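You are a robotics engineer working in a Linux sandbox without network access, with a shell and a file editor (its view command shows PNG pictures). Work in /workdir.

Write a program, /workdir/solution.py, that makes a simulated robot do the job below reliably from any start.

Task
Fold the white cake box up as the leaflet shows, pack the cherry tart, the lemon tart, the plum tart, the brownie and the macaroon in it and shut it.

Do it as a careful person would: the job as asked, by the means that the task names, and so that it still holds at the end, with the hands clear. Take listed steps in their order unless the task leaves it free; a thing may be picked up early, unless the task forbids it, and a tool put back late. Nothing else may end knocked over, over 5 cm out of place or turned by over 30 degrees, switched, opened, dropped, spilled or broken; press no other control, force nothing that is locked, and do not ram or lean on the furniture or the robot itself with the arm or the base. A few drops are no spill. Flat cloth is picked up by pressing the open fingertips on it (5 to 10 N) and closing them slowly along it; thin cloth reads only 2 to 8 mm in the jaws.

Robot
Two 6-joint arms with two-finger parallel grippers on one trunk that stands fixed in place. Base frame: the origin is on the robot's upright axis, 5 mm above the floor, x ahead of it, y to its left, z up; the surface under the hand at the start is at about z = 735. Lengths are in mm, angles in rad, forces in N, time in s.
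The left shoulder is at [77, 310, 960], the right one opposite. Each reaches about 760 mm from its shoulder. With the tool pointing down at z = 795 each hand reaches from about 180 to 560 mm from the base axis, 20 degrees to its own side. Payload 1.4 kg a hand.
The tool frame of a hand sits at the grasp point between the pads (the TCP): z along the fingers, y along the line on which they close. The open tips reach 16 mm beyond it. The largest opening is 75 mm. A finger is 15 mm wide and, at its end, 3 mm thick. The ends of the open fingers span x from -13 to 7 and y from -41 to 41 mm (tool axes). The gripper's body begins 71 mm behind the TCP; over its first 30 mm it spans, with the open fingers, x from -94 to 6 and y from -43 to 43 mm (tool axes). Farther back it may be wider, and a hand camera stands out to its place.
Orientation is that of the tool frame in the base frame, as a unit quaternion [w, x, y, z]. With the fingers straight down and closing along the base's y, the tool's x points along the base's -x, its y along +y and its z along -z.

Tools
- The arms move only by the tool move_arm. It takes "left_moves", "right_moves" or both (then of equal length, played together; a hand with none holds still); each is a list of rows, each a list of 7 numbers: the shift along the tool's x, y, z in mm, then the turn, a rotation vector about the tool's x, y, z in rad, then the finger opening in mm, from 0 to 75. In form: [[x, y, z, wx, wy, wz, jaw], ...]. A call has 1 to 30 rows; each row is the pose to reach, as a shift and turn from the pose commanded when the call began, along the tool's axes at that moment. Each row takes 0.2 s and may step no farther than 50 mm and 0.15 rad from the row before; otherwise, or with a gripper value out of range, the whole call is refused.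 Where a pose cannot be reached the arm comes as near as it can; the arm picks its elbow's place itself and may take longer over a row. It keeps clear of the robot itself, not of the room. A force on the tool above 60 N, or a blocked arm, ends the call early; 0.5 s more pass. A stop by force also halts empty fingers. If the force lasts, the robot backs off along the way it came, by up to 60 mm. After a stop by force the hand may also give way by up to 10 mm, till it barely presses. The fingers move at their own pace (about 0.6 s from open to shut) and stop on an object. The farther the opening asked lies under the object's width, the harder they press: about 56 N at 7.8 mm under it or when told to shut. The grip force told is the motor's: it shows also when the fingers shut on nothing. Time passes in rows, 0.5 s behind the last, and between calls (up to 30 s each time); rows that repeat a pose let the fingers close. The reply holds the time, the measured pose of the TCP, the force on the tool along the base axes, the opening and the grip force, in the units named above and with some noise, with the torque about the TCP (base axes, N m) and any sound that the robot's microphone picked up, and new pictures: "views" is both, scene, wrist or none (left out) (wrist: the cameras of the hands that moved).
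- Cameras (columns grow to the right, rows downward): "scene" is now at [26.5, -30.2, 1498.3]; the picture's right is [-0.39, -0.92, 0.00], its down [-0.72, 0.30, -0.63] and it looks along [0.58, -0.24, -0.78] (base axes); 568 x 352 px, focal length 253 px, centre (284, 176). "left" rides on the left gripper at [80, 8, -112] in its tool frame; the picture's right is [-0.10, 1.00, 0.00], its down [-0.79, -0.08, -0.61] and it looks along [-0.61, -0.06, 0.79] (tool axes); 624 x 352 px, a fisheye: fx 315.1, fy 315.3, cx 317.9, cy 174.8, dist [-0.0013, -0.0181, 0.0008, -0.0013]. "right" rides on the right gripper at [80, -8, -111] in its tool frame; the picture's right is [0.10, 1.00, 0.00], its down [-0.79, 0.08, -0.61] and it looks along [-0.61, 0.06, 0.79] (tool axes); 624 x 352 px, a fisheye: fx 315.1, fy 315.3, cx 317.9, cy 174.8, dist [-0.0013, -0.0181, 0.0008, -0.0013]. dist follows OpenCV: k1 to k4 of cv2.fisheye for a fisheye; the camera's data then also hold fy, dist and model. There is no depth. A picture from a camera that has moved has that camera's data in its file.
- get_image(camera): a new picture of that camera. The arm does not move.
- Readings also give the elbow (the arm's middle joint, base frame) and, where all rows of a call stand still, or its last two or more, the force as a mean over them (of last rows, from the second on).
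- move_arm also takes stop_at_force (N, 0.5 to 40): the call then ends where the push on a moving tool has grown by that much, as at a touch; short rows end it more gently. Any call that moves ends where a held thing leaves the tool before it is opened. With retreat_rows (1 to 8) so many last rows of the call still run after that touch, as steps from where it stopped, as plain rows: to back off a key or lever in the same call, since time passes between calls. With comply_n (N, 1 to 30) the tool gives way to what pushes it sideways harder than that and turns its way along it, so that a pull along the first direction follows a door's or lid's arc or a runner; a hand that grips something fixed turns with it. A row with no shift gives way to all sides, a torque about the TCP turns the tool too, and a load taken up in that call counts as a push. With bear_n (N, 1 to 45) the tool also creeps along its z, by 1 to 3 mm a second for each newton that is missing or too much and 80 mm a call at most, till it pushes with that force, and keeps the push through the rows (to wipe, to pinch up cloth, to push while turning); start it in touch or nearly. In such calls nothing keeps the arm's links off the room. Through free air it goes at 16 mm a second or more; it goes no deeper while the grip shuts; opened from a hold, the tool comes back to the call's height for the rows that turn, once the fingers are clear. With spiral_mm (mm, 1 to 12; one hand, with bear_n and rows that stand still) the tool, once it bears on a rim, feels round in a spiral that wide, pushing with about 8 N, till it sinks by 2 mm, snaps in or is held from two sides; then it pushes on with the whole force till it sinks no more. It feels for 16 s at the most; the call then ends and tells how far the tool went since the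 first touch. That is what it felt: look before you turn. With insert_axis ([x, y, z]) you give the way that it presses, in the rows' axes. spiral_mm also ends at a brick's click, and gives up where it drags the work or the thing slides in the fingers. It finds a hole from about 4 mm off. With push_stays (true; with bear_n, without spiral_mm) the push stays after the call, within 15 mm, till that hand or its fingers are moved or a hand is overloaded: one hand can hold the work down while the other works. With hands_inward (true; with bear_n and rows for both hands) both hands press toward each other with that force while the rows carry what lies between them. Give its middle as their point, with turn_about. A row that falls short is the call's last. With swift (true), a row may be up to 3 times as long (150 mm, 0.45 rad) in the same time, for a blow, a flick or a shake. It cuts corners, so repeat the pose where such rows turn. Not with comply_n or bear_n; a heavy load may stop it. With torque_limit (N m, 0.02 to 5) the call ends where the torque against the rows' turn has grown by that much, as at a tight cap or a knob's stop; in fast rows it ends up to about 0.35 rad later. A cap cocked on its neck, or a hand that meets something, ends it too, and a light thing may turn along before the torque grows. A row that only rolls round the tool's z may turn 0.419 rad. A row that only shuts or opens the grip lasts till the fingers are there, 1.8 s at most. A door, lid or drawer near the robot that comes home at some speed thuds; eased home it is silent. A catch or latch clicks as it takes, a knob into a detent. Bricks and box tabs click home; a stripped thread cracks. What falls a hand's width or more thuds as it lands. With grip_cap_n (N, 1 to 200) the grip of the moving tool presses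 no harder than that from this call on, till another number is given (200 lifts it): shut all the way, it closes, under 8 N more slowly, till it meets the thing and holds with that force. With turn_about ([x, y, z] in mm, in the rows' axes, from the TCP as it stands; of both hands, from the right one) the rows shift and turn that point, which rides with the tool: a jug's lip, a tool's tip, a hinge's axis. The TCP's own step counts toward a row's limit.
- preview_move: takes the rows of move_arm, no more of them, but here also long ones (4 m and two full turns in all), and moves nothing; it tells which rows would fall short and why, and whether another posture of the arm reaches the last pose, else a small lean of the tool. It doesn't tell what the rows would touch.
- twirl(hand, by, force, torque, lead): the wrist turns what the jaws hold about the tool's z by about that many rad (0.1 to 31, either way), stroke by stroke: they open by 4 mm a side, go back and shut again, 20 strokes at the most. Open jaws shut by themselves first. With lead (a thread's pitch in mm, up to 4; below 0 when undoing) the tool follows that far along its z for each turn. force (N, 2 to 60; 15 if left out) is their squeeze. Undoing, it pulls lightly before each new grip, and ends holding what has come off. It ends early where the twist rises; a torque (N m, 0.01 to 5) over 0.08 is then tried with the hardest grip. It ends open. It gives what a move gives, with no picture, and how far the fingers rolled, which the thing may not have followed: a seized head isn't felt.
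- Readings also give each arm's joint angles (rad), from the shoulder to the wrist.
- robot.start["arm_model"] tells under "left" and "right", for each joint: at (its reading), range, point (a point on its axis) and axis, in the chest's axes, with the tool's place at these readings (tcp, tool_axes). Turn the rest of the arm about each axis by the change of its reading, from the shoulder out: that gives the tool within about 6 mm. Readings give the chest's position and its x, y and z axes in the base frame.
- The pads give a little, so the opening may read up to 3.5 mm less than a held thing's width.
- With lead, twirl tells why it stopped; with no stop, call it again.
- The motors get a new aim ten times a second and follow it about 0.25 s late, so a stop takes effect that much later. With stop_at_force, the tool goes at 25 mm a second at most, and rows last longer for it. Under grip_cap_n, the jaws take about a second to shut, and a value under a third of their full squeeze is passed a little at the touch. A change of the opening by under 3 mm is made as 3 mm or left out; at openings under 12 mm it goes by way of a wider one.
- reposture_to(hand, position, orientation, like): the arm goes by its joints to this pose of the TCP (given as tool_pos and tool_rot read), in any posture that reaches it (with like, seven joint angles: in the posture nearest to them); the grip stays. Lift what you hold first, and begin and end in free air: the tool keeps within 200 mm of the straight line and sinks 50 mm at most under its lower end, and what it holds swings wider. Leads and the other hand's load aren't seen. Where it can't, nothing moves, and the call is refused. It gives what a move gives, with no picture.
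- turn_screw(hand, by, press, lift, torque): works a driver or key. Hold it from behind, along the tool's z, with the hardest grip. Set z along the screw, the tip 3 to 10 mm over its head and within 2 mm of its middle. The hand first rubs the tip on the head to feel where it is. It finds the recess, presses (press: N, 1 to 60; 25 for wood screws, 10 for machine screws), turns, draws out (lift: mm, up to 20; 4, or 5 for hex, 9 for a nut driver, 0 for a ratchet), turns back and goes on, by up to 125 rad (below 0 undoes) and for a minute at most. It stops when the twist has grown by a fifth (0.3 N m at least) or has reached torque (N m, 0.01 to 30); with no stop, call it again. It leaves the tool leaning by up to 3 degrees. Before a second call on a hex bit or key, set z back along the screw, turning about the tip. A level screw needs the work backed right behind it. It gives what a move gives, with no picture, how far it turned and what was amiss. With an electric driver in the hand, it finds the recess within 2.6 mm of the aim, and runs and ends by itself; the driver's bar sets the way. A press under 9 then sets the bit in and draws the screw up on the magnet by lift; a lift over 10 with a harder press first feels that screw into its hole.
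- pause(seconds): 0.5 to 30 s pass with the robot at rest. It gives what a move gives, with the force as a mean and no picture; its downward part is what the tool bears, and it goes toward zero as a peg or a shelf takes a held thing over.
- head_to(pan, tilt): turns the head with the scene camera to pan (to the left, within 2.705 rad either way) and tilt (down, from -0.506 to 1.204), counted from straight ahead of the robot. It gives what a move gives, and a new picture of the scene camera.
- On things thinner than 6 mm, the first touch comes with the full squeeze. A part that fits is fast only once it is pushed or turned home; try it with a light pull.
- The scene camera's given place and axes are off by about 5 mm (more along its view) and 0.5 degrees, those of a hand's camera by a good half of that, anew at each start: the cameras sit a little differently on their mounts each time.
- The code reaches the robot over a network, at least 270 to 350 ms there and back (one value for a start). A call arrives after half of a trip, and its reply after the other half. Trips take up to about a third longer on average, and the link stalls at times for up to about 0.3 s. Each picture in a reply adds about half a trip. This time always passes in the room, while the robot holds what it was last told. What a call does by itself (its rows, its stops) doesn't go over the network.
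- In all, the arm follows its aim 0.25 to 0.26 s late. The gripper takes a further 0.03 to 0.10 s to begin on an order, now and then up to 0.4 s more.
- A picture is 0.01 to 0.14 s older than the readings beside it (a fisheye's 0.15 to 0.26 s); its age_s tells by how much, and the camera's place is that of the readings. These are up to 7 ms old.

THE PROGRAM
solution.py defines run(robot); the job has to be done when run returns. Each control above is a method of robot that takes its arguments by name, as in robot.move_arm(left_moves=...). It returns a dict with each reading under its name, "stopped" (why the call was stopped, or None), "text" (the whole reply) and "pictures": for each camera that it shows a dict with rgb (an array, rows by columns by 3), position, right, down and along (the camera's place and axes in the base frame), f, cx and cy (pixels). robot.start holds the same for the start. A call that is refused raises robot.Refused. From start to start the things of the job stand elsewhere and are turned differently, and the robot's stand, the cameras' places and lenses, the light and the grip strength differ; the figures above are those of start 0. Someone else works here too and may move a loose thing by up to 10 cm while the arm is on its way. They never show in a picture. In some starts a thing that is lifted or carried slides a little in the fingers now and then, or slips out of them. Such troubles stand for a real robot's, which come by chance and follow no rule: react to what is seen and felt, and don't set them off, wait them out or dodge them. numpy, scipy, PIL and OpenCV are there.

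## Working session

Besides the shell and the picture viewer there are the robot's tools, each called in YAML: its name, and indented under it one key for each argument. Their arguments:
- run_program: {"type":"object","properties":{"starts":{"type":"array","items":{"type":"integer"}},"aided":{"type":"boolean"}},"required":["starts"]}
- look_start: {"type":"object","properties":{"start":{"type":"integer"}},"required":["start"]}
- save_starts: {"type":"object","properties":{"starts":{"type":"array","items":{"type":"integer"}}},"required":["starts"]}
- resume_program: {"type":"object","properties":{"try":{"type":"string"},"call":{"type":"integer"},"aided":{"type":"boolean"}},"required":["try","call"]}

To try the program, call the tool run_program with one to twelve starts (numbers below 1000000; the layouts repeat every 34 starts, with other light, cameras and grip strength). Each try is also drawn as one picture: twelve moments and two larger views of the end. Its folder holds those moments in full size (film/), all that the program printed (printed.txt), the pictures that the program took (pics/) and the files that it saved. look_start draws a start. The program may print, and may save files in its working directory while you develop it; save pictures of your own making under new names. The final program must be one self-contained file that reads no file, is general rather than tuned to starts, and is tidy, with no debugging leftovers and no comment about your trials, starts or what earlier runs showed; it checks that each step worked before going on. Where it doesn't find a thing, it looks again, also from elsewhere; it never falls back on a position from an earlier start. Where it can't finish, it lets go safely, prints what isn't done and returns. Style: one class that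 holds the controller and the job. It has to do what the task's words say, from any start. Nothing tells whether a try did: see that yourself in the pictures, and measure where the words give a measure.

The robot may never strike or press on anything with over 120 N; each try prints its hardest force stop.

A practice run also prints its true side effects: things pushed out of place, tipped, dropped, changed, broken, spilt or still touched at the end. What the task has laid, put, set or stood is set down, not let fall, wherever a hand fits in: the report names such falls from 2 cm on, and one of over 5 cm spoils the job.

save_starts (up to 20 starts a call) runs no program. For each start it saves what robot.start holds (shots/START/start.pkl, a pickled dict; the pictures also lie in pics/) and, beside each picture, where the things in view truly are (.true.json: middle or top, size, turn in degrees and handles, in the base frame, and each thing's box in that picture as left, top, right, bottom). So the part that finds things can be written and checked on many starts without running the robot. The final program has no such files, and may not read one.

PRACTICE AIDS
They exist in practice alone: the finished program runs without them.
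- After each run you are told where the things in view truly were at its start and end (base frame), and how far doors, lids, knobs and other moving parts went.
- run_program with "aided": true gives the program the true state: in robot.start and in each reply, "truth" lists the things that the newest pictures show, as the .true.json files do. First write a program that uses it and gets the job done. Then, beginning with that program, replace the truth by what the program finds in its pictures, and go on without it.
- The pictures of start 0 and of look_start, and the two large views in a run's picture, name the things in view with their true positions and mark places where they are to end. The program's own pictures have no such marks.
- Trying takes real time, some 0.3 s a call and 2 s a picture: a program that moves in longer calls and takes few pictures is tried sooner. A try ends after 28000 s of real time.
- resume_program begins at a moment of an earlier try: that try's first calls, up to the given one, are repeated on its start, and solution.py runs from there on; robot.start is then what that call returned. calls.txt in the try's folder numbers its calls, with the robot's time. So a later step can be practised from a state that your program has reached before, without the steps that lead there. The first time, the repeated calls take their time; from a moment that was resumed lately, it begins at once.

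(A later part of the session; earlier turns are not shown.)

```bash
cd /workdir/dev; cat p8_job.py; cat p5_plan.py; cat e_ear2.py; cat exp.py; cat part.sh
```

```text
    # ------------------------------------------------------------------ the job

    def steps(self):
        def flap(what, name):
            return Step(what, [name], partial(self.flap_stance, name), partial(self.fold_flap, name))

        def ear(what, name):
            return Step(f'fold the {what} ear in', [PANELS[name][0], name], partial(self.ear_stances, name), partial(self.fold_ear, name))

        def side(what, pick):
            return Step(what, ['sideR', 'sideL'], partial(self.side_stance, pick), lambda choice: self.fold_flap(*choice))

        return [side('fold one side up', max), side('fold the other side up', min),
                ear('right back', 'bearR'), ear('left back', 'bearL'), ear('right front', 'fearR'), ear('left front', 'fearL'),
                flap('crease the top of the front wall', 'top'), flap('fold the front wall up', 'front'),
                Step('roll the inner wall over and lock its tabs', ['front', 'inner'], self.roll_stances, self.double_wall),
                flap('fold the right wing in', 'wingR'), flap('fold the left wing in', 'wingL'), flap('fold the flap in', 'flap'),
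                Step('fold the back wall up', ['back'], self.raise_stances, self.raise_back),
                Step('bring the box to where it can be shut', [], self.shut_stances, lambda _: None),
                *(Step(f'pack the {kind}', [], partial(self.pack_stances, kind), partial(self.pack, kind)) for kind in PASTRIES),
                Step('shut the lid', ['back', 'lid', 'flap'], self.shut_stances, self.shut)]

    def let_go(self):
        """Takes both hands off the work and parks them. Returns those that could not be parked."""
        hands = sorted(HANDS, key=lambda each: np.linalg.norm(self.goal[each].push[:3]))
        for hand in hands * 3:
            if hand in hands:
                with suppress(Trouble, self.robot.Refused):
                    self.lift_off(hand)
                    hands.remove(hand)
        return hands

    def look_again(self, creases):
        """Finds how the box is after a failure: from the head while no arm hides it, then from one hand after the other."""
        with suppress(Trouble):
            self.see(self.call('get_image', camera='scene'), *creases)
        for hand in sorted(self.calibrated or ['right'], reverse=self.failures % 2):
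            with suppress(Trouble):
                return self.see(self.travel(hand, self.vantage(hand, self.x[:3], 290), 75., hold=2, views='both'), *creases)
            self.park(hand)
        raise Trouble('the box is not seen as it should be')

    def attempt(self, steps):
        """Does the first of the steps, with further tries if it fails. Tells whether it is done."""
        for self.failures in range(TRIES):
            try:
                if self.failures:
                    self.look_again(steps[0].creases)
                steps[0].do(self.make_room(steps))
                return True
            except (Trouble, self.robot.Refused) as trouble:
                self.failed(steps[0].what, trouble)
        return False

    def failed(self, what, trouble):
        print(f'A try to {what} failed: {trouble}.')
        self.let_go()

    def work(self):
        try:
            self.survey()
        except (Trouble, self.robot.Refused) as trouble:
            print(f'Nothing is done: {trouble}.')
        else:
            try:
                self.draw_board()
            except (Trouble, self.robot.Refused) as trouble:
                self.failed('draw the board nearer', trouble)
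            steps = self.steps()
            while steps and self.attempt(steps):
                steps.pop(0)
            print(f'Not done: {", ".join(step.what for step in steps)}.' if steps else 'The box is folded, packed and shut.')
        for hand in self.let_go():
            print(f'The {hand} hand could not be parked.')

    # ------------------------------------------------------------------ moving the box to where the arms reach

    @staticmethod
    def laid(places, points):
        """Points of the box frame, seen from above, for each place (x, y, yaw) of the box."""
        spots = (places[:, 0] + 1j * places[:, 1])[:, None] + np.exp(1j * places[:, 2:]) * (points[:, 0] + 1j * points[:, 1])
        return np.dstack([spots.real, spots.imag])

    def footing(self, places):
        """For places of the box: how far it keeps from other things, and how far its floor and all of it are on the table."""
        points = apply(inverse(self.box()), self.box_points())[:, :2]
        hull = points[ConvexHull(points).vertices]
        outline = cells(self.laid(places, finer([*hull, hull[0]], 6)))
        floor = cells(self.laid(places, np.array(PANELS['floor'][3])))
        return sample(self.free, outline).min(1), sample(self.table, floor).min(1), sample(self.table, outline).min(1)

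    def juts_out(self):
        """Whether the box has slid too far over the table's edge."""
        return self.footing(self.x[None, PLACE])[1][0] < -45

    def slide_path(self, target):
        """Places along the shortest clear way for the box to the target; None if there is none."""
        middle = apply(inverse(self.box()), self.box_points()).mean(0, keepdims=True)
        ends = np.array([self.x[PLACE], target])
        ends[:, :2] = self.laid(ends, middle)[:, 0]
        turn, paths = wrapped(target[2] - self.x[5]), []
        for by in [turn] + [turn - 2 * np.pi * np.sign(turn)] * int(abs(turn) > 2):
            ends[1, 2] = ends[0, 2] + by
            for dx, dy, share in product(range(-120, 121, 30), range(-120, 121, 30), (.5, .1, .9)):
                via = np.array([*ends[:, :2].mean(0) + [dx, dy], ends[0, 2] + by * share])
                paths.append(finer([ends[0], via, ends[1]], 6 + int(4 * abs(turn))))
        paths = np.array(sorted(paths, key=lambda path: np.linalg.norm(np.diff(path, axis=0) * [1, 1, 150], axis=1).sum()))
        places = paths.reshape(-1, 3)
        places[:, :2] = self.laid(places, -middle)[:, 0]
        free, floor, _ = (part.reshape(len(paths), -1) for part in self.footing(places))
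        clear = (free.min(1) > min(free[0, 0] - 1, 12)) & (floor.min(1) > min(floor[0, 0] - 1, -60))
        return places.reshape(paths.shape)[clear.argmax()] if clear.any() else None

    def pinching(self, grip, place, height=18, jaw=0):
        """The jaws round a wall of the box, if that lay at the place."""
        name, stance, tilt = grip
        x = self.x.copy()
        x[PLACE] = place
        return self.fingertip(self.box(x) @ inverse(self.box()) @ self.crease(name), stance,
                              polar(height, 90 - tilt) + [-3.4 if name == 'front' else 1, 0], tilt, jaw)

    def slide_grip(self, path):
        """The wall, stance and tilt by which the box gets farthest along a path, and that part of the path."""
        points, best = self.obstacles(box=False), (1, None)
        own = self.box_points()
        at_first = np.vstack([points, own[own[:, 2] > self.x[2] + 75], self.contents()])
        walls = [name for name in ('sideR', 'sideL', 'front') if self.angle(name) > 70]
        tilts = (0,) if 'front' in walls else (0, 20)
        for tilt, stance, name in product(tilts, self.stances(('right', 'left'), (0, 35, -35), (0, 15, 28)), walls):
            at = partial(self.pinching, (name, stance, tilt))
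            if self.room(stance.hand, [at(path[0], z, 44) for z in (18, 70)], at_first) > 3:
                count = 0
                while count < len(path) and self.room(stance.hand, [at(path[count], z) for z in (18, 70)], points) > 3:
                    count += 1
                best = max(best, (count, (name, stance, tilt)), key=lambda item: item[0])
                if count == len(path):
                    break
        return best[1], path[:best[0]]

    def slide(self, target):
        """Takes the box by a standing wall and slides it to a place, with new grips as they are needed."""
        for _ in range(6):
            if np.linalg.norm(target[:2] - self.x[:2]) < 8 and abs(wrapped(target[2] - self.x[5])) < .05:
                return
            path = self.slide_path(target)
            grip, path = (None, None) if path is None else self.slide_grip(path)
            if grip is None:
                break
            hand, at = grip[1].hand, partial(self.pinching, grip)
            self.calibrate(hand)
            self.park(OTHER[hand])
            self.hover(hand, lambda: at(self.x[PLACE], 70, 44))
            if np.linalg.norm(path[0, :2] - self.x[:2]) > 10:
                continue
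            here, there = self.x[PLACE], path[-1]
            self.move(**{hand: [at(here, 70, 44), at(here, 18, 44), at(here)]}, speed=80, hold=9, grip=25)
            if self.reading[hand + '_gripper_width'] > 14:
                raise Trouble('the jaws did not close on the wall')
            self.move(**{hand: [at(place) for place in path[1:]]}, speed=70, hold=2)
            self.x[PLACE] = there
            self.see(self.move(**{hand: [at(there, 18, 44)] * 3 + [at(there, 70, 44)]}, speed=80, hold=2, grip=200, views='both'))
        raise Trouble('the box cannot be slid to where the arms reach it')

    def draw(self, spots, shift, points):
        """Presses the tip of a shut hand on one of the spots that spots() gives, draws it along and takes pictures."""
        def ways(option):
            index, hand, lean = option
            spot = spots()[index] + .1 * lean * UP
            R, force = self.downward(hand, spot, lean=lean), -12 * UP

            def at(offset, push=0 * UP):
                return Way(pose(R, spot + offset - R @ TIP), 0., np.r_[push, np.cross(R @ TIP, push)])

            return [at(60 * UP), at(5 * UP), at(-UP)._replace(speed=30), at(0, force), at(0, force + 4 * unit(shift)),
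                    at(shift, force + 4 * unit(shift)), at(shift, force), at(shift + 3 * UP), at(shift + 70 * UP)]

        room, option = self.roomiest(product(range(len(spots())), ('right', 'left'), (20, 35, 45, 3)),
                                     lambda each: self.room(each[1], ways(each), points))
        if room < 0:
            raise Trouble('a fingertip has no room to draw a thing nearer')
        hand = option[1]
        self.calibrate(hand)
        self.park(OTHER[hand])
        self.hover(hand, lambda: ways(option)[0])
        return self.move(**{hand: ways(option)}, speed=60, hold=2, views='both')

    def draw_board(self):
        """Draws the board a little nearer if a pastry on it lies at the very end of both arms' reach."""
        far = any(min(np.linalg.norm((place[:3] - SHOULDER[hand])[:2]) for hand in HANDS) > FAR for place in self.loose.values())
        if far and sample(depth(self.board), cells(self.box_points() - NUDGE)[None]).max() < -8:
            spots = np.insert(GRID[depth(self.board) > 18][::2], 2, self.x[2] + BOARD, 1)
            spots = spots[np.argsort(np.abs(spots[:, 1] - spots[:, 1].mean()) + spots[:, 0] / 2)[:60]]
            pastries = [self.pastry_points(*item) for item in self.loose.items()]
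            self.draw(lambda: spots, NUDGE, np.vstack([self.scenery['standing'], *pastries]))
            self.park(*HANDS)
            self.take_stock(self.views(self.call('get_image', camera='scene')['pictures'])[0])

    def draw_box(self, shift):
        """Draws the box along under a fingertip. If that slides on the card, it pushes the card by its edge instead."""
        def on_card():
            return apply(self.box(), [[u, v, CARD] for v in (60, 140, -20) for u in (0, -60, 60)])

        def behind_edge():
            points = self.box_points()[:, :2]
            line = points.mean(0) - np.outer(range(0, 300, 2), unit(shift[:2]))
            return np.insert(line[cdist(line, points).min(1) > 12][:1], 2, self.x[2], 1)

        start = self.x[PLACE]
        for spots, idle in ((on_card, 0), (behind_edge, 8)):
            if (self.x[PLACE] - start) @ shift < shift @ shift / 3:
                reply = self.draw(spots, shift + idle * unit(shift), self.obstacles())
                self.x[PLACE] += shift
                self.loosen(20, 8)
                self.see(reply)

    def drag(self, step):
        """Draws the box to a place near by where the step has room, if there is one."""
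        shifts = np.array([shift for shift in product(range(-180, 121, 15), range(-240, 241, 15), [0]) if any(shift)])
        shifts = shifts[np.argsort(np.linalg.norm(shifts, axis=1) + np.linalg.norm(self.x[PLACE] + shifts - WORKPLACE, axis=1) / 2)]
        places = self.x[PLACE] + shifts
        free, floor, _ = self.footing(np.vstack([places + 10 * unit(shifts), self.x[PLACE]]))
        best, shift = 0, None
        for i in np.flatnonzero((free > min(free[-1] - 1, 12))[:-1] & (floor[:-1] > 15)):
            merit = self.prospects(places[i], [step])
            if merit > best + .03:
                best, shift = merit, shifts[i] + 10 * unit(shifts[i])
            if best > 1.3:
                break
        if shift is not None:
            self.draw_box(shift)

    def prospects(self, place, steps):
        """For how many of the steps in a row there is room to spare with the box at a place; the fraction tells how much."""
        saved, rooms, count = self.x, [], 0
        self.x = saved.copy()
        self.x[PLACE] = place
        for step in steps:
            rooms.append(step.plan()[0])
            if rooms[-1] < ENOUGH + 5:
                break
            count += 1
        self.x = saved
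        return count + min(AMPLE, *rooms[:count or 1]) / AMPLE / 2

    def best_place(self, steps, margin=8):
        """A free place for the box at which the most steps can be done; None if the first can be done nowhere.

        The floor keeps a margin to the table's edge, or juts out a little if it has to.
        """
        shifts = np.array(list(product(range(-75, 136, 15), range(-225, 126, 25), np.radians(range(-40, 41, 8)))))
        places = WORKPLACE + shifts
        free, floor, whole = self.footing(places)
        cost = ((shifts / [30, 60, .22]) ** 2).sum(1) + np.clip(20 - whole, 0, 60) / 12
        places = places[[i for i in np.argsort(cost) if free[i] > 18 and floor[i] > margin]]
        best, few = (0, None), [*places[:24], *places[24:300:8], *places[300::25]]
        for count, place in enumerate([*few, *places[24:]]):
            if best[0] > len(steps) or best[0] > 1 and count >= len(few):
                break
            merit = self.prospects(place, steps)
            if merit > best[0] and self.slide_path(place) is not None:
                best = (merit, place)
        return best[1] if best[0] > 1 or margin < 0 else self.best_place(steps, -30)

    def make_room(self, steps):
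        """Moves the box if the first of the steps lacks room. Returns how the hands stand for that step."""
        room, choice = steps[0].plan()
        if room < ENOUGH or self.juts_out():
            if self.slide_grip([self.x[PLACE]] * 2)[0] is None or self.failures == 2:
                self.drag(steps[0])
            elif (place := self.best_place(steps)) is not None:
                self.slide(place)
            room, choice = steps[0].plan()
        if room < 0:
            raise Trouble('the arms do not reach')
        return choice
def exp(s):
    s.survey(); s.stubborn=True
    for name in ('sideR','sideL'):
        try:
            step=Step(name,[name],partial(s.flap_stance,name),None); st=s.make_room([step]); s.calibrate(st.hand); s.park(OTHER[st.hand])
            for m in (0,1,2):
                reached,at=s.prise(name,st,m); s.call('get_image',camera=st.hand); ears=[k+name[-1] for k in('fear','bear')]
                a=[s.truth[k]['now'] for k in (name,*ears) if k in s.truth]
                reply=s.unbend(st.hand,at,65); s.loosen(**{name:(8,8)},**{k:(5,8) for k in ears}); s.see(reply,name,*ears,highest=35)
                s.say('@',name,short(st),m,'held',a,'set',[s.truth[k]['now'] for k in (name,*ears) if k in s.truth],'est',[round(s.angle(k)) for k in (name,*ears)])
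                if s.truth[name]['now']>5: break
        except Trouble as t: s.failed(name,t)
def exp(s): s.work()
#!/bin/bash
# part.sh RUN_START CALL 'from step' 'to step'
cd /workdir; (cat dev/e_part.py; echo "FROM,TO='$3','$4'") > /tmp/e_part.py; dev/mk.sh /tmp/e_part.py runs/${1%_*}_start${1#*_} $2
```

```bash
cd /workdir/dev; cat dbg.py; cat pl.py; for r in 160 161 162 163; do echo == $r; ls -d ../runs/${r}_*; done; grep -h '@' ../runs/16[0-3]_*/printed.txt | cut -c1-170 | head -70
```

```text
import pickle, time, sys, copy, traceback
np.set_printoptions(precision=1,suppress=True,linewidth=220)
TN={'right front ear':'fearR','left front ear':'fearL','right back ear':'bearR','left back ear':'bearL','right side':'sideR','left side':'sideL','front wall':'front','wall top':'top','inner wall':'inner','back wall':'back','lid':'lid','lid flap':'flap','right lid wing':'wingR','left lid wing':'wingL'}
def FAKE(s): return type(s.robot).__name__=='Fake'
def short(c):
    if isinstance(c,Stance): return f'{c.hand[0]}{c.flip:+d}/{c.along:.0f}/{c.pitch}'
    if callable(c): return c.__name__[:5]
    if isinstance(c,(tuple,list)): return '('+' '.join(map(short,c))+')'
    return f'{c:.0f}' if isinstance(c,float) else str(c)
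class Dev(CakeBoxPacker):
    def __init__(s,robot):
        s.log=[]; s.truth={}; s.tt={}; s.ncall=0; s.lines=[]; s.left=None
        super().__init__(robot)
        if 'STATE' in globals():
            import base64,zlib; st=pickle.loads(zlib.decompress(base64.b64decode(STATE))); s.__dict__.update(st); s.goal={h:Way(*g) for h,g in s.goal.items()}; s.reading.update(robot.start if not FAKE(s) else {})
        s.rims=s.rim_points(s.clicks>1); s.note(robot.start); s.log.append(('start',robot.start,None))
    def say(s,*a):
        s.lines.append(f'{s.ncall:3d} '+' '.join(map(str,a)))
    def state(s):
        d={k:copy.deepcopy(v) if k not in('table','free','scenery','board') else v for k,v in s.__dict__.items() if k not in('robot','log','rims','skin','hulls','goal','reading','lines') and not callable(v)}
        d['goal']={h:tuple(g) for h,g in s.goal.items()}; d['reading']={k:v for k,v in s.reading.items() if k not in('pictures','truth','text')}; return d
    def note(s,r):
        for t in r.get('truth',[]):
            n=t['name'].replace('white cake box ',''); n=TN.get(n,n); s.truth[n]=t; s.tt[n]=s.ncall
    def call(s,name,**a):
        pre=s.state(); r=super().call(name,**a); s.ncall+=1; s.note(r)
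        stack=[f.name for f in traceback.extract_stack()[:-1] if f.name not in('move','call','travel','<lambda>')]
        s.log.append((name,r,dict(pre=pre,n=s.ncall,args=a,tag='/'.join(stack[-3:]))))
        for l in r['text'].split('\n'):
            if ('reach' in l or 'heard' in l) and not r['stopped']: s.say('!!',l[:150],stack[-1])
        if r['stopped']: s.say('!!',r['stopped'][:75],stack[-1])
        return r
    def errors(s):
        b=s.truth.get('white cake box'); out=''
        if s.tt.get('white cake box')==s.ncall:
            e=s.x[:3]+[0,0,1.5]-b['centre']; y=np.degrees(wrapped(s.x[5]-np.radians(b['yaw'])))
            if abs(e).max()>4.5 or abs(y)>1.5 or b['tilt']: out+=f" ERR box{e} {y:.1f} t{b['tilt']}"
        for n in NAMES[1:]:
            if s.tt.get(n)==s.ncall and abs(s.truth[n]['now']-s.angle(n))>(5 if n not in('top','inner') else 8): out+=f" ERR {n} {s.angle(n):.0f}/{s.truth[n]['now']:.0f}"
        return out
    def see(s,reply,*changed,**kw):
        if FAKE(s):
            if s.angle('inner')>70: s.clicks=2
            if changed in(('back','lid'),('lid',)): s.loosen(back=(88,1),lid=(93,1))
            if changed==('lid','flap') and s.angle('lid')>70: s.loosen(flap=(90,1))
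            return np.ones((2,len(NAMES)))*30
        s.log[-1][2]['see']=(s.x.copy(),s.P.copy(),changed,dict(s.mount)); was=s.x[PLACE]
        t=super().see(reply,*changed,**kw); d=s.x[PLACE]-was; d[2]=np.degrees(d[2]); e=s.errors(); q=t[0].sum()/t[1].sum()
        if changed or e or q<.72 or abs(d).max()>5: s.say('  see',f'{q:.2f}',*(f'{n}={s.angle(n):.0f}' for n in changed),f'moved {d}' if abs(d).max()>3 else '',e)
        return t
    def bend(s,name,st,*a):
        r=super().bend(name,st,*a); s.say(f"  bend {name} plan {r[0]:.0f} jaw {s.goal[st.hand].jaw:.0f} w {s.reading[st.hand+'_gripper_width']:.0f} g {s.reading[st.hand+'_grasp_force']}"); return r
    def prise(s,name,st,*a):
        r=super().prise(name,st,*a); s.say(f"  bend {name} plan {r[0]:.0f} lift {s.reading[st.hand+'_gripper_width']:.0f} {s.reading[st.hand+'_grasp_force']}"); return r
    def unbend(s,h,*a):
        d=gap(s.tool(h),s.goal[h].pose)[:3]@a[0].args[0][:3,1]; abs(d)>12 and s.say(f'  drift {d:.0f}'); return super().unbend(h,*a)
    def level_on(s,h,make,axis):
        n=len(s.log); t=super().level_on(h,make,axis); s.say(f'  level {t:.1f} P{-make(0).push[2]:.0f}'+'*'*int(s.slippery),','.join(f"{10*axis@r[h+'_moment']:.0f}" for _,r,_ in s.log[n:])); return t
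    def find_fingertips(s,h,p):
        ok=super().find_fingertips(h,p); s.say('  tips',h,ok,s.mount[h]); return ok
    def make_room(s,steps):
        s.left=len(steps); t=time.process_time(); c=super().make_room(steps); s.say(steps[0].what.upper(),short(c),f'room {steps[0].plan()[0]:.0f} cpu {time.process_time()-t:.0f}'); return c
    def slide(s,target):
        s.say('SLIDE',s.x[PLACE]*[1,1,57.3],'->',target*[1,1,57.3]); super().slide(target)
    def drag(s,step):
        a=s.x[PLACE]; super().drag(step); s.say('DRAG',a*[1,1,57.3],'->',s.x[PLACE]*[1,1,57.3])
    def draw_board(s):
        if s.left: return
        a=GRID[s.board].mean(0); n=s.ncall; super().draw_board(); s.ncall>n and s.say('BOARD',a,'->',GRID[s.board].mean(0))
    def close_on(s,h,kind,way):
        n=s.ncall; super().close_on(h,kind,way); s.say('  grip',s.ncall-n,f'{s.goal[h].jaw:.1f}',s.reading[h+'_gripper_width'],s.reading[h+'_grasp_force'])
    def slide_grip(s,path):
        g,p=super().slide_grip(path); len(path)>2 and s.say('  grip',short(g),len(p),'of',len(path)); return g,p
    def failed(s,step,t):
        s.say('FAIL',str(t)[:110],[f'{f.name}:{f.lineno}' for f in traceback.extract_tb(t.__traceback__)][1:]); s.let_go()
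    def note_pastry(s,kind,place):
        super().note_pastry(kind,place); t=s.truth.get(kind)
        if t and s.tt[kind]==s.ncall and not FAKE(s) and s.ncall>8:
            e=place-[*t['centre'][:2],t['foot_top_z'][0],t['yaw']]; e[3]=(e[3]+45)%90-45 if kind=='brownie' else 0
            if abs(e[:3]).max()>18 or traceback.extract_stack()[-2].name=='find_near': s.say('  ',kind,'in' if kind in s.packed else 'at',place[:2].round(),'err',e.round(),'tilt',t['tilt'])
    def find_near(s,hand,reply,kind,place):
        if FAKE(s): return s.note_pastry(kind,place)
        super().find_near(hand,reply,kind,place)
    def find_pastries(s,view):
        if not(FAKE(s) and s.ncall>4): super().find_pastries(view)
    def survey(s):
        if 'STATE' not in globals(): super().survey()
    def steps(s): return super().steps()[-(s.left or 99):]
    def overlay(s,name,pic,x=None,k=2):
        x=s.x if x is None else x; mask=s.hidden(name,pic)
        im=cv2.resize(pic['rgb'],None,fx=k,fy=k,interpolation=cv2.INTER_CUBIC)
        cs,_=cv2.findContours(cv2.resize(mask.astype(np.uint8),None,fx=k,fy=k),cv2.RETR_LIST,cv2.CHAIN_APPROX_NONE); cv2.drawContours(im,cs,-1,(0,0,255),1)
        idx,P,uv,n,w=s.view_of_rims(name,pic,mask,x)
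        if len(idx):
            way,st=s.edges_near(s.whiteness(pic),mask,uv,n,3)
            for p,g in zip(uv,(st>.2)&(abs(way)<1.5)): cv2.circle(im,tuple(int(v) for v in (p+.5)*k),1,(0,255,0) if g else (255,0,0),-1)
        return im
    def save(s):
        open('notes.txt','w').write('\n'.join(s.lines)+'\n')
        if not FAKE(s): s.log.append(('end',{},dict(pre=s.state(),n=s.ncall+1))); pickle.dump(s.log,open('log.pkl','wb'))
def run(robot):
    s=getattr(robot,'Dev',Dev)(robot) if type(robot).__name__=='Fake' else Dev(robot)
    try: exp(s)
    except Exception as e: s.say('EXC',repr(e),[f'{f.name}:{f.lineno}' for f in traceback.extract_tb(e.__traceback__)][2:])
    s.say('END t',round(s.reading['t']),'cpu',round(time.process_time())); s.save(); return s
WATCH=('front','top','inner','fearR','fearL','sideR','sideL')
def rep(s,h,cr,*names):
    if FAKE(s) or not s.truth: return
    F=inverse(s.crease(cr)); T=F@s.tool(h); r=s.reading; w=r[h+'_gripper_width']; j=w/2+1.2
    s.say(sorted(apply(T,TIP+[[0,j,0],[0,-j,0]])[:,1:].round().astype(int).tolist()),round(np.degrees(np.arctan2(T[1,2],-T[2,2]))),'F',(F[:3,:3]@r[h+'_ft_force']).round(),'w',w,'g',r[h+'_grasp_force'],[round(s.truth[k]['now']) if s.tt.get(k)==s.ncall else '-' for k in names],s.truth['white cake box']['centre'],s.truth['white cake box']['tilt'],tab(s) if 'inner' in names else '')
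def tab(s):
    a=np.radians(np.cumsum([s.truth[k]['now'] for k in WATCH[:3]])); L=np.array([41.2,6.8,41.7]); return f'tab {-86.5-L@np.cos(a):.1f}/{1.5+L@np.sin(a):.1f}'
import sys,glob,re
for pat in sys.argv[1:]:
  for d in sorted(glob.glob(f'/workdir/runs/{pat}_start*')):
    L=open(d+'/notes.txt').read().split('\n'); out={}
    for i,l in enumerate(L):
        m=re.search(r'bend (\w+) plan \S+ lift (\S+) (\S+)',l)
        if m:
            s=next((re.search(m[1]+r'=(-?\d+)',k) for k in L[i+1:i+4] if re.search(m[1]+r'=(-?\d+)',k)),None)
            out.setdefault(m[1],[]).append(str(int(s[1])) if s else '?')
    print(d.split('/')[-1].replace('start',''),' '.join(k[0]+k[-1]+':'+','.join(v) for k,v in out.items()))
== 160
../runs/160_start119
== 161
../runs/161_start105
== 162
../runs/162_start105
../runs/162_start108
../runs/162_start114
../runs/162_start121
../runs/162_start122
== 163
../runs/163_start108
../runs/163_start122
../runs/163_start50
```

```bash
cd /workdir/dev; python3 pl.py 15[0-9] 16[0-3] | tail -40; grep -h '@' ../runs/16[0-3]_*/notes.txt | cut -c1-150 | head -60
```

```text
150_105 sL:1
151_108 
152_100 
153_105 sL:0
154_108 
155_108 sR:0,0,6,10 sL:0,0,6,14 tp:0,0,3,15 wR:2,2,2,8,15 wL:0,0,0,1,0 fp:1,10
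155_50 sR:0,0,1,0,1 sL:0,1,1,3 tp:0,18 wL:-1,-1,-1,0,0 fp:1,13
156_50 
157_50 
158_50 
159_112 sR:10 sL:10 tp:13 wR:16 wL:14 fp:14
159_113 sR:10 sL:10 tp:10 wR:10 wL:10 fp:14
159_114 sR:9 sL:10 tp:12 wR:11 wL:11 fp:12
159_115 sL:8 sR:9 tp:13 wR:12 wL:14 fp:14
159_116 sR:9 sL:9 tp:14 wR:14 wL:13 fp:14
159_117 sR:9 sL:10 tp:12 wR:16 wL:12 fp:13
159_118 sR:24,5,11 sL:8 tp:0,13 wR:11 wL:21 fp:14
159_119 sL:8 sR:9 tp:12 wR:8 wL:7,16 fp:14
159_120 sL:10 sR:9 tp:12 wR:15 wL:17 fp:15
159_121 sR:8 sL:6,12 tp:1,0,12
159_122 sR:0,0,6,11 sL:0,0,5,12 tp:2,1,12 wR:2,2,2,2,11 wL:0,-1,0,0,16 fp:3,13
159_123 sR:7,12 sL:10 tp:11 wR:12 wL:8 fp:14
160_119 
161_105 
162_105 sR:10 sL:8 tp:2,2,14 wR:5,17 wL:4,16 fp:13
162_108 sR:0,2,2,0,1 sL:0 tp:-1,12 wR:2,10 wL:3,4 fp:1,12
162_114 sR:8 sL:9 tp:15 wR:12 wL:11 fp:16
162_121 sR:1,2,1,4,8 sL:0 tp:7,12 wL:0,0 fp:11
162_122 sR:0,0,0,0,1 sL:3,5 tp:0,0,1,0 wR:3,3,2,2,6,8,9 wL:-1,0 fp:7,16
163_108 sR:-1,-1,0 sL:1
163_122 sR:5 sL:11
163_50 sR:-1,10
 17 @ sideR l-1/111/22 0 held [0.0, 0.0, 0.0] set [0.0, 0.0, 0.0] est [-1, 0, 1]
 26 @ sideR l-1/111/22 1 held [0.0, 0.0, 0.0] set [0.0, 0.0, 0.0] est [-1, 0, 1]
 35 @ sideR l-1/111/22 2 held [0.0, 0.0, 0.0] set [0.0, 0.0, 0.0] est [0, 0, 0]
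 54 @ sideL r-1/107/0 0 held [3.8, 0.0, 1.1] set [3.8, 0.0, 1.1] est [1, 2, 2]
 18 @ sideR r+1/-107/0 0 held [6.5, -0.0, 6.1] set [6.5, -0.0, 6.1] est [5, 0, 6]
 30 @ sideL r+1/107/0 0 held [33.5, -0.0, 23.9] set [12.1, -0.1, 6.5] est [11, 6, 8]
 23 @ sideR l-1/111/22 0 held [0.0, 0.0, 0.0] set [0.0, 0.0, 0.0] est [-1, 0, 1]
 38 @ sideR l-1/111/22 1 held [35.5, 25.6, 0.0] set [13.0, 7.2, 0.0] est [10, 8, 2]
```

```bash
cd /workdir/dev; cat p2_see.py; cat ed.py; cat fk.sh; cat nt.sh; cat sm.sh
```

```text
    # ------------------------------------------------------------------ the box's model

    def box(self, x=None):
        return nudged(np.eye(4), np.r_[(self.x if x is None else x)[:5], 0]) @ pose(
            rotation(UP * (self.x if x is None else x)[5]))

    def angle(self, name):
        return self.x[CREASE[name]]

    def panel_poses(self, x=None):
        """Each panel's pose in the box frame."""
        x = self.x if x is None else x
        poses = {'floor': np.eye(4)}
        for name in NAMES[1:]:
            parent, point, away, _ = PANELS[name]
            point = np.array([*point, CARD / 2])
            R = rotation(np.array([away[1], -away[0], 0]) * np.radians(x[CREASE[name]]))
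            poses[name] = poses[parent] @ pose(R, point - R @ point)
        return poses

    @staticmethod
    def carried(name):
        """Indices of a panel and of all that hang on it."""
        return [NAMES.index(name)] + [i for other in NAMES if PANELS[other][0] == name
                                      for i in CakeBoxPacker.carried(other)]

    @staticmethod
    def rim_points(locked=False):
        """Points round each panel: its index, u, v, the outward normal and the panel beyond (-1 at a cut edge).

        Once the front wall is locked, its inner wall and the slots no longer stand out.
        """
        rows = []
        for index, name in enumerate(NAMES):
            for outline in [PANELS[name][3]] * (name != 'inner' or not locked) + SLOTS * (name == 'floor' and not locked):
                outline = np.array(outline, float)
                for a, b in zip(outline, np.roll(outline, -1, 0)):
                    count = int(np.linalg.norm(b - a) / 4 + .1)
                    normal = unit([b[1] - a[1], a[0] - b[0]])
                    points = a + np.outer((np.arange(count) + .5) / max(count, 1), b - a)
                    beyond = np.full(count, -1)
                    for i, other in enumerate(NAMES):
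                        beyond[inside(PANELS[other][3], points + .5 * normal) & (i != index)] = i
                    rows += [(index, *point, *normal, i) for point, i in zip(points, beyond)]
        return np.array(rows)

    def visible_rims(self, eye, x):
        """The cut edges and outlining creases that an eye sees, in the box frame: panel index, point, normal, tangent."""
        poses = np.array(list(self.panel_poses(x).values()))
        eyes = np.array([apply(inverse(M), eye) for M in poses])
        over = eyes[:, 2] > CARD / 2
        index, beyond = self.rims[:, [0, 5]].astype(int).T
        rims = self.rims[(beyond < 0) | (eyes[index, 2] < -5) & over[beyond]]
        index = rims[:, 0].astype(int)
        flat = np.c_[rims[:, 1:3], CARD * over[index]]
        sight = unit(eyes[index] - flat)
        facing = (sight[:, :2] * rims[:, 3:5]).sum(1) > 0
        points = np.einsum('nij,nj->ni', poses[index, :3, :3], flat) + poses[index, :3, 3]
        normals = np.einsum('nij,nj->ni', poses[index, :3, :3], np.c_[rims[:, 3:5], facing * (.5 - over[index]) * 2])
        seen = facing | (np.abs(sight[:, 2]) > .08)
        for i, name in enumerate(NAMES):
            local = apply(inverse(poses[i]), points)
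            t = (eyes[i, 2] - CARD / 2) / (eyes[i, 2] - local[:, 2] + 1e-9)
            behind = np.flatnonzero((t > 0) & (t < .997) & (index != i) & seen)
            hits = eyes[i] + t[behind, None] * (local[behind] - eyes[i])
            seen[behind[inside(PANELS[name][3], hits)]] = False
        return index[seen], points[seen], normals[seen], np.cross(poses[index, :3, 2], normals)[seen]

    # ------------------------------------------------------------------ seeing

    def camera(self, name, picture, x=None):
        """A camera's true pose."""
        x = self.x if x is None else x
        axes = np.transpose([picture['right'], picture['down'], picture['along']])
        told = pose(Rotation.from_matrix(axes).as_matrix(), picture['position'])
        if name == 'scene':
            return nudged(told, x[SLACK[name]])
        return self.tool(name, x) @ pose(p=self.mount[name]) @ inverse(self.read_tool(name)) @ told

    @staticmethod
    def hand_parts(jaw):
        """Convex parts of a hand, in its tool frame."""
        return [(FINGER + [0, jaw / 2, 0]) * [1, s, 1] for s in (1, -1)] + BODY

    def hidden(self, name, picture):
        """The pixels that the robot itself covers."""
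        mask = np.zeros(picture['rgb'].shape[:2], np.uint8)
        to_camera = inverse(self.camera(name, picture))
        for hand in HANDS:
            parts = self.hand_parts(self.reading[hand + '_gripper_width'])
            parts = [apply(self.tool(hand), part) for part in (parts[:3] if hand == name else parts)]
            if hand != name:
                points = self.forward(hand, self.joints(hand))[2]
                ball = corners((-36, -36, -36), (36, 36, 36))
                parts += [np.vstack([a + ball, b + ball]) for a, b in zip(points[:-1], points[1:])]
            for part in parts:
                part = apply(to_camera, part)
                share = np.linspace(0, 1, 4)[:, None, None, None]
                part = (part[:, None] * share + part[None] * (1 - share)).reshape(-1, 3)
                part = part[part[:, 2] > 20]
                if len(part) > 2:
                    pixels = np.clip(project(picture, part), -3000, 3000).astype(np.int32)
                    cv2.fillConvexPoly(mask, cv2.convexHull(pixels), 1)
        grow = 5 if name == 'scene' else 11
        return cv2.dilate(mask, np.ones((grow, grow), np.uint8)).astype(np.float32)

    @staticmethod
    def whiteness(picture):
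        rgb = picture['rgb'].astype(np.float32)
        return np.log(cv2.GaussianBlur((rgb.min(2) + rgb.mean(2)) / 2, (0, 0), .7) + 60)

    def view_of_rims(self, name, picture, mask, x):
        """The rim points in a picture: panel index, base-frame point, pixel, outward pixel normal, weight."""
        camera, box = self.camera(name, picture, x), self.box(x)
        index, points, normals, tangents = self.visible_rims(apply(inverse(box), camera[:3, 3]), x)
        to_camera = inverse(camera) @ box
        local = apply(to_camera, points)
        pixels = project(picture, local)
        along = project(picture, apply(to_camera, points + tangents)) - pixels
        across = unit(np.c_[along[:, 1], -along[:, 0]])
        across *= np.sign(((project(picture, apply(to_camera, points + normals)) - pixels) * across).sum(1))[:, None]
        keep = np.all((pixels > 3) & (pixels < np.array(mask.shape[::-1]) - 4), 1) & (unit(local)[:, 2] > .5)
        keep[keep] = mask[pixels[keep, 1].astype(int), pixels[keep, 0].astype(int)] == 0
        weight = np.minimum(1, np.linalg.norm(along, axis=1) * 4 / 3)
        return index[keep], apply(box, points[keep]), pixels[keep], across[keep], weight[keep]

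    @staticmethod
    def edges_near(white, mask, pixels, across, reach):
        """For each pixel the way to the nearest good drop from card to background, and its strength."""
        steps = np.arange(-reach - 2, reach + 3.)
        line = pixels[:, None] + steps[None, :, None] * across[:, None]
        aside = 1.5 * np.c_[-across[:, 1], across[:, 0]][:, None]
        profile = (sample(white, line) + sample(white, line + aside) + sample(white, line - aside)) / 3
        drop = (profile[:, :-2] - profile[:, 2:]) * (sample(mask, line)[:, 1:-1] == 0)
        peak = (drop[:, 1:-1] >= drop[:, :-2]) & (drop[:, 1:-1] > drop[:, 2:])
        merit = peak * np.minimum(drop[:, 1:-1], .2) * (1 - .5 * (steps[2:-2] / reach) ** 2)
        best, row = merit.argmax(1), np.arange(len(pixels))
        a, b, c = drop[row, best], drop[row, best + 1], drop[row, best + 2]
        way = steps[2:-2][best] + np.clip(.5 * (a - c) / (a - 2 * b + c - 1e-9), -.5, .5)
        return way, np.clip((b - .04) / .08, 0, 1) * (merit.max(1) > 0)

    def edge_jacobian(self, name, picture, x, index, points, pixels, across):
        """How far each rim pixel moves along its normal for each part of the state."""
        camera, box = self.camera(name, picture, x), self.box(x)
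        to_camera = inverse(camera)
        slope = np.stack([((project(picture, apply(to_camera, points + .1 * e)) - pixels) * across).sum(1) * 10
                          for e in np.eye(3)], 1)
        J = np.zeros((len(points), len(x)))
        J[:, BOX] = np.c_[slope, np.cross(points - box[:3, 3], slope)]
        centre = camera[:3, 3] if name == 'scene' else self.tool(name, x)[:3, 3]
        J[:, SLACK[name]] = -np.c_[slope, np.cross(points - centre, slope)]
        if name != 'scene':
            J[:, OFFSETS[name]] = J[:, SLACK[name]] @ self.forward(name, self.joints(name))[1]
        for crease, M in list(self.panel_poses(x).items())[1:]:
            _, point, away, _ = PANELS[crease]
            axis, point = (box @ M)[:3, :3] @ [away[1], -away[0], 0], apply(box @ M, [*point, CARD / 2])
            swing = (np.cross(axis, points - point) * slope).sum(1) * np.pi / 180
            J[:, CREASE[crease]] = swing * np.isin(index, self.carried(crease))
        return J

    def fit(self, views, x, reaches, skip=()):
        """Fits the state to the card's edges in the views, starting from x and leaving out the panels to skip.

        Returns the state, its covariance, and for each panel the weight of its rim that was found and in view.
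        """
        prior = np.linalg.inv(self.P)
        tally = np.zeros((2, len(NAMES)))
        for reach in reaches:
            parts = []
            for name, picture, white, mask in views:
                index, points, pixels, across, weight = self.view_of_rims(name, picture, mask, x)
                if len(index):
                    near = max(2, reach // 3) if name == 'scene' else reach
                    way, strength = self.edges_near(white, mask, pixels, across, near)
                    J = self.edge_jacobian(name, picture, x, index, points, pixels, across)
                    parts.append((J, way, strength, weight * ~np.isin(index, skip), index, np.full(len(way), near)))
            if not parts:
                return self.x, self.P, tally
            J, way, strength, weight, index, near = (np.concatenate(part) for part in zip(*parts))
            step = np.zeros(len(x))
            for share in (1, 1 / 2, 1 / 3, 1 / 4, 1 / 4):
                w = strength * weight / (1 + ((way - J @ step) / (share * near + .3)) ** 2) ** 2 / np.maximum(2, near / 2) ** 2
                information = J.T @ (J * w[:, None]) + prior
                step = np.linalg.solve(information, J.T @ (w * way) - prior @ (x - self.x))
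            x = x + step
        found = (strength > .2) & (np.abs(way - J @ step) < 1.5)
        tally = np.array([np.bincount(index, weight * found, len(NAMES)), np.bincount(index, weight, len(NAMES))])
        return x, np.linalg.inv(information), tally

    def views(self, pictures):
        return [(name, picture, self.whiteness(picture), self.hidden(name, picture))
                for name, picture in pictures.items()]

    def loosen(self, shift=0., turn=0., **creases):
        """Tells the filter that the box may have slid, or that creases are near new angles: name=(angle, spread)."""
        self.P[PLACE, PLACE] += np.array([shift, shift, np.radians(turn)]) ** 2
        for name, (angle, spread) in creases.items():
            i = CREASE[name]
            self.P[i] = self.P[:, i] = 0
            self.x[i], self.P[i, i] = angle, spread ** 2

    def scan(self, views, x, name, highest):
        """The angle of a crease at which the edges of what it carries show best."""
        def merit(angle):
            trial, total = x.copy(), -((angle - x[CREASE[name]]) / 40) ** 2
            trial[CREASE[name]] = angle
            for camera, picture, white, mask in views:
                index, _, pixels, across, weight = self.view_of_rims(camera, picture, mask, trial)
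                own = np.isin(index, self.carried(name))
                if own.any():
                    way, strength = self.edges_near(white, mask, pixels[own], across[own], 4)
                    total += weight[own] @ (strength * np.exp(-way ** 2 / (1.5 if camera == 'scene' else 6)) - .3)
            return total

        return max(np.arange(0., highest, 2), key=merit)

    def settle(self, views, x, changed, highest, **guess):
        """The fit after a scan of the changed creases, which starts from guessed angles for some of them."""
        x = x.copy()
        x[[CREASE[name] for name in guess]] = list(guess.values())
        for name in changed:
            x[CREASE[name]] = self.scan(views, x, name, highest)
            self.loosen(**{name: (x[CREASE[name]], 8 if guess else 4)})
        return self.fit(views, x, (10, 8, 6, 4, 3) if guess else (6, 4, 3))

    @staticmethod
    def sound(tally, share=.45):
        """Whether enough of the edges that should show were found."""
        return tally[0].sum() > max(25, share * tally[1].sum())

    def see(self, reply, *changed, highest=111.):
        """Updates the filter from a reply's pictures, after the named creases have changed to angles up to the highest."""
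        views = self.views(reply['pictures'])
        skip = [index for name in changed for index in self.carried(name)]
        self.loosen(4, 2)
        for name in NAMES[1:]:
            self.P[CREASE[name], CREASE[name]] += (9. if name == 'back' else 2.) * (self.angle(name) > FLAT)
        starts, unknown = [self.x], set(HANDS) & set(reply['pictures']) - self.calibrated
        for hand in unknown:
            wrist = np.eye(len(self.x))[OFFSETS[hand]][3:5]
            starts += [self.x + polar(size, angle) @ wrist for size in (.08, .16) for angle in range(0, 360, 45)]
        x, _, tally = max((self.fit(views, start, (24, 16, 10, 6, 4), skip) for start in starts), key=lambda fit: fit[2].sum(1) @ [1, -.5])
        scene = [view for view in views if view[0] == 'scene']
        if scene and tally[0].sum() < .75 * tally[1].sum():
            self.loosen(50, 20)
            for start in self.likely_states(scene[0], self.x[5] + np.radians(np.arange(-45, 46, 3)), 260, skip)[:3]:
                start = self.fit(scene, start, (12, 6), skip)[0]
                other, _, count = self.fit(views, start, (12, 8, 6, 4), skip)
                if count.sum(1) @ [1, -.5] > tally.sum(1) @ [1, -.5] and count[0].sum() > tally[0].sum() / 2:
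                    x, tally = other, count
        expected = {name: (self.angle(name), 8) for name in changed}
        guesses = [{}] + [{name: angle} for name in changed[1:] for angle in GUESSES.get(name, ())]
        fits = (self.settle(views, x, changed, highest, **guess) for guess in guesses)
        x, P, tally = max(fits, key=lambda fit: fit[2].sum(1) @ [1, -.4])
        if not self.sound(tally, .65 if unknown else .45):
            self.loosen(**expected)
            raise Trouble('the box does not look as it should')
        self.x, self.P = x, P
        return tally

    @staticmethod
    def apex_near(picture, pixel, reach):
        """The end of the dark finger that points up towards this pixel, and its contrast."""
        left, top = np.round(pixel).astype(int) - reach
        grey = cv2.resize(picture['rgb'][top:top + 2 * reach + 8, left:left + 2 * reach + 1].astype(np.float32).mean(2), None,
                          fx=4, fy=4, interpolation=cv2.INTER_CUBIC)
        dark, light = np.percentile(grey[-12:], 8), np.percentile(grey[:4 * reach], 25)
        count, labels = cv2.connectedComponents((grey < (dark + light) / 2).astype(np.uint8))
        rows, columns = np.nonzero(labels == np.bincount(labels[-1], labels[-1] > 0, count).argmax())
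        end = [columns[rows <= rows.min() + 8].mean() + .5, rows.min()]
        return np.array([left, top]) + np.array(end) / 4 - .5, (light - dark) * (rows.min() > 0)

    def find_fingertips(self, hand, picture):
        """Learns where the camera sits against the fingertips, from a picture of them over the white card."""
        self.mount[hand] = np.zeros(3)
        to_camera = inverse(self.camera(hand, picture)) @ self.tool(hand)
        tips = np.array([[6.5, s * (self.reading[hand + '_gripper_width'] / 2 + 1.9), 16] for s in (1, -1)])
        pixels = project(picture, apply(to_camera, tips))
        seen, contrast = zip(*(self.apex_near(picture, self.apex_near(picture, pixel, 28)[0], 12) for pixel in pixels))
        J = np.stack([(project(picture, apply(to_camera, tips - e)) - pixels).ravel() for e in np.eye(3)], 1)
        off = (seen - pixels).ravel()
        mount = np.linalg.solve(J.T @ J + .04 * np.eye(3), J.T @ off)
        good = min(contrast) > 40 and np.abs(J @ mount - off).max() < 1.8 and np.abs(mount).max() < 15
        self.mount[hand] = mount * good
        return good
def sub(p,a,b):
    t=open(p).read(); assert t.count(a)==1,(p,a,t.count(a)); open(p,'w').write(t.replace(a,b))
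#!/bin/bash
# compact fake runs, two at a time
cd /workdir; export OMP_NUM_THREADS=1 OPENBLAS_NUM_THREADS=1
printf '%s\n' "$@" | xargs -P2 -I{} sh -c 'python3 dev/fake.py {} > /tmp/fk_{}.txt 2>&1'
for n in "$@"; do echo "== $n: $(grep -E 'SLIDE|BOARD|EXC|FAIL|END|Error|DRAG' /tmp/fk_$n.txt | sed 's/  */ /g' | tr '\n' ';' | cut -c1-${W:-420})"; done
#!/bin/bash
# compact notes: nt.sh RUN_START [from] [to]
r=${1%_*}; n=${1#*_}
sed -E 's/ ?ERR top [0-9\/]+ ERR inner [0-9\/]+//; s/ ?ERR box\[[^]]*\] -?[0-9.]+ t0//; s/  +/ /g; s/\[ /[/g' /workdir/runs/${r}_start$n/notes.txt | grep -vE '^ ?[0-9]+ see 0\.(7[2-9]|[89][0-9]) *$' | awk -v a=${2:-0} -v b=${3:-9999} '$1>=a && $1<=b' | cut -c1-${W:-170}
#!/bin/bash
# sm.sh RUN : failures and stops of each start
for d in /workdir/runs/$1_start*; do echo "== ${d##*/}: slides $(grep -c 'SLIDE\|DRAG' $d/notes.txt)"; grep -E 'FAIL|EXC|END|!!' $d/notes.txt | grep -v 'held thing left' | sed 's/  */ /g' | cut -c1-${W:-170} | head -${N:-12}; cat $d/printed.txt | tail -1 | cut -c1-100; done
```

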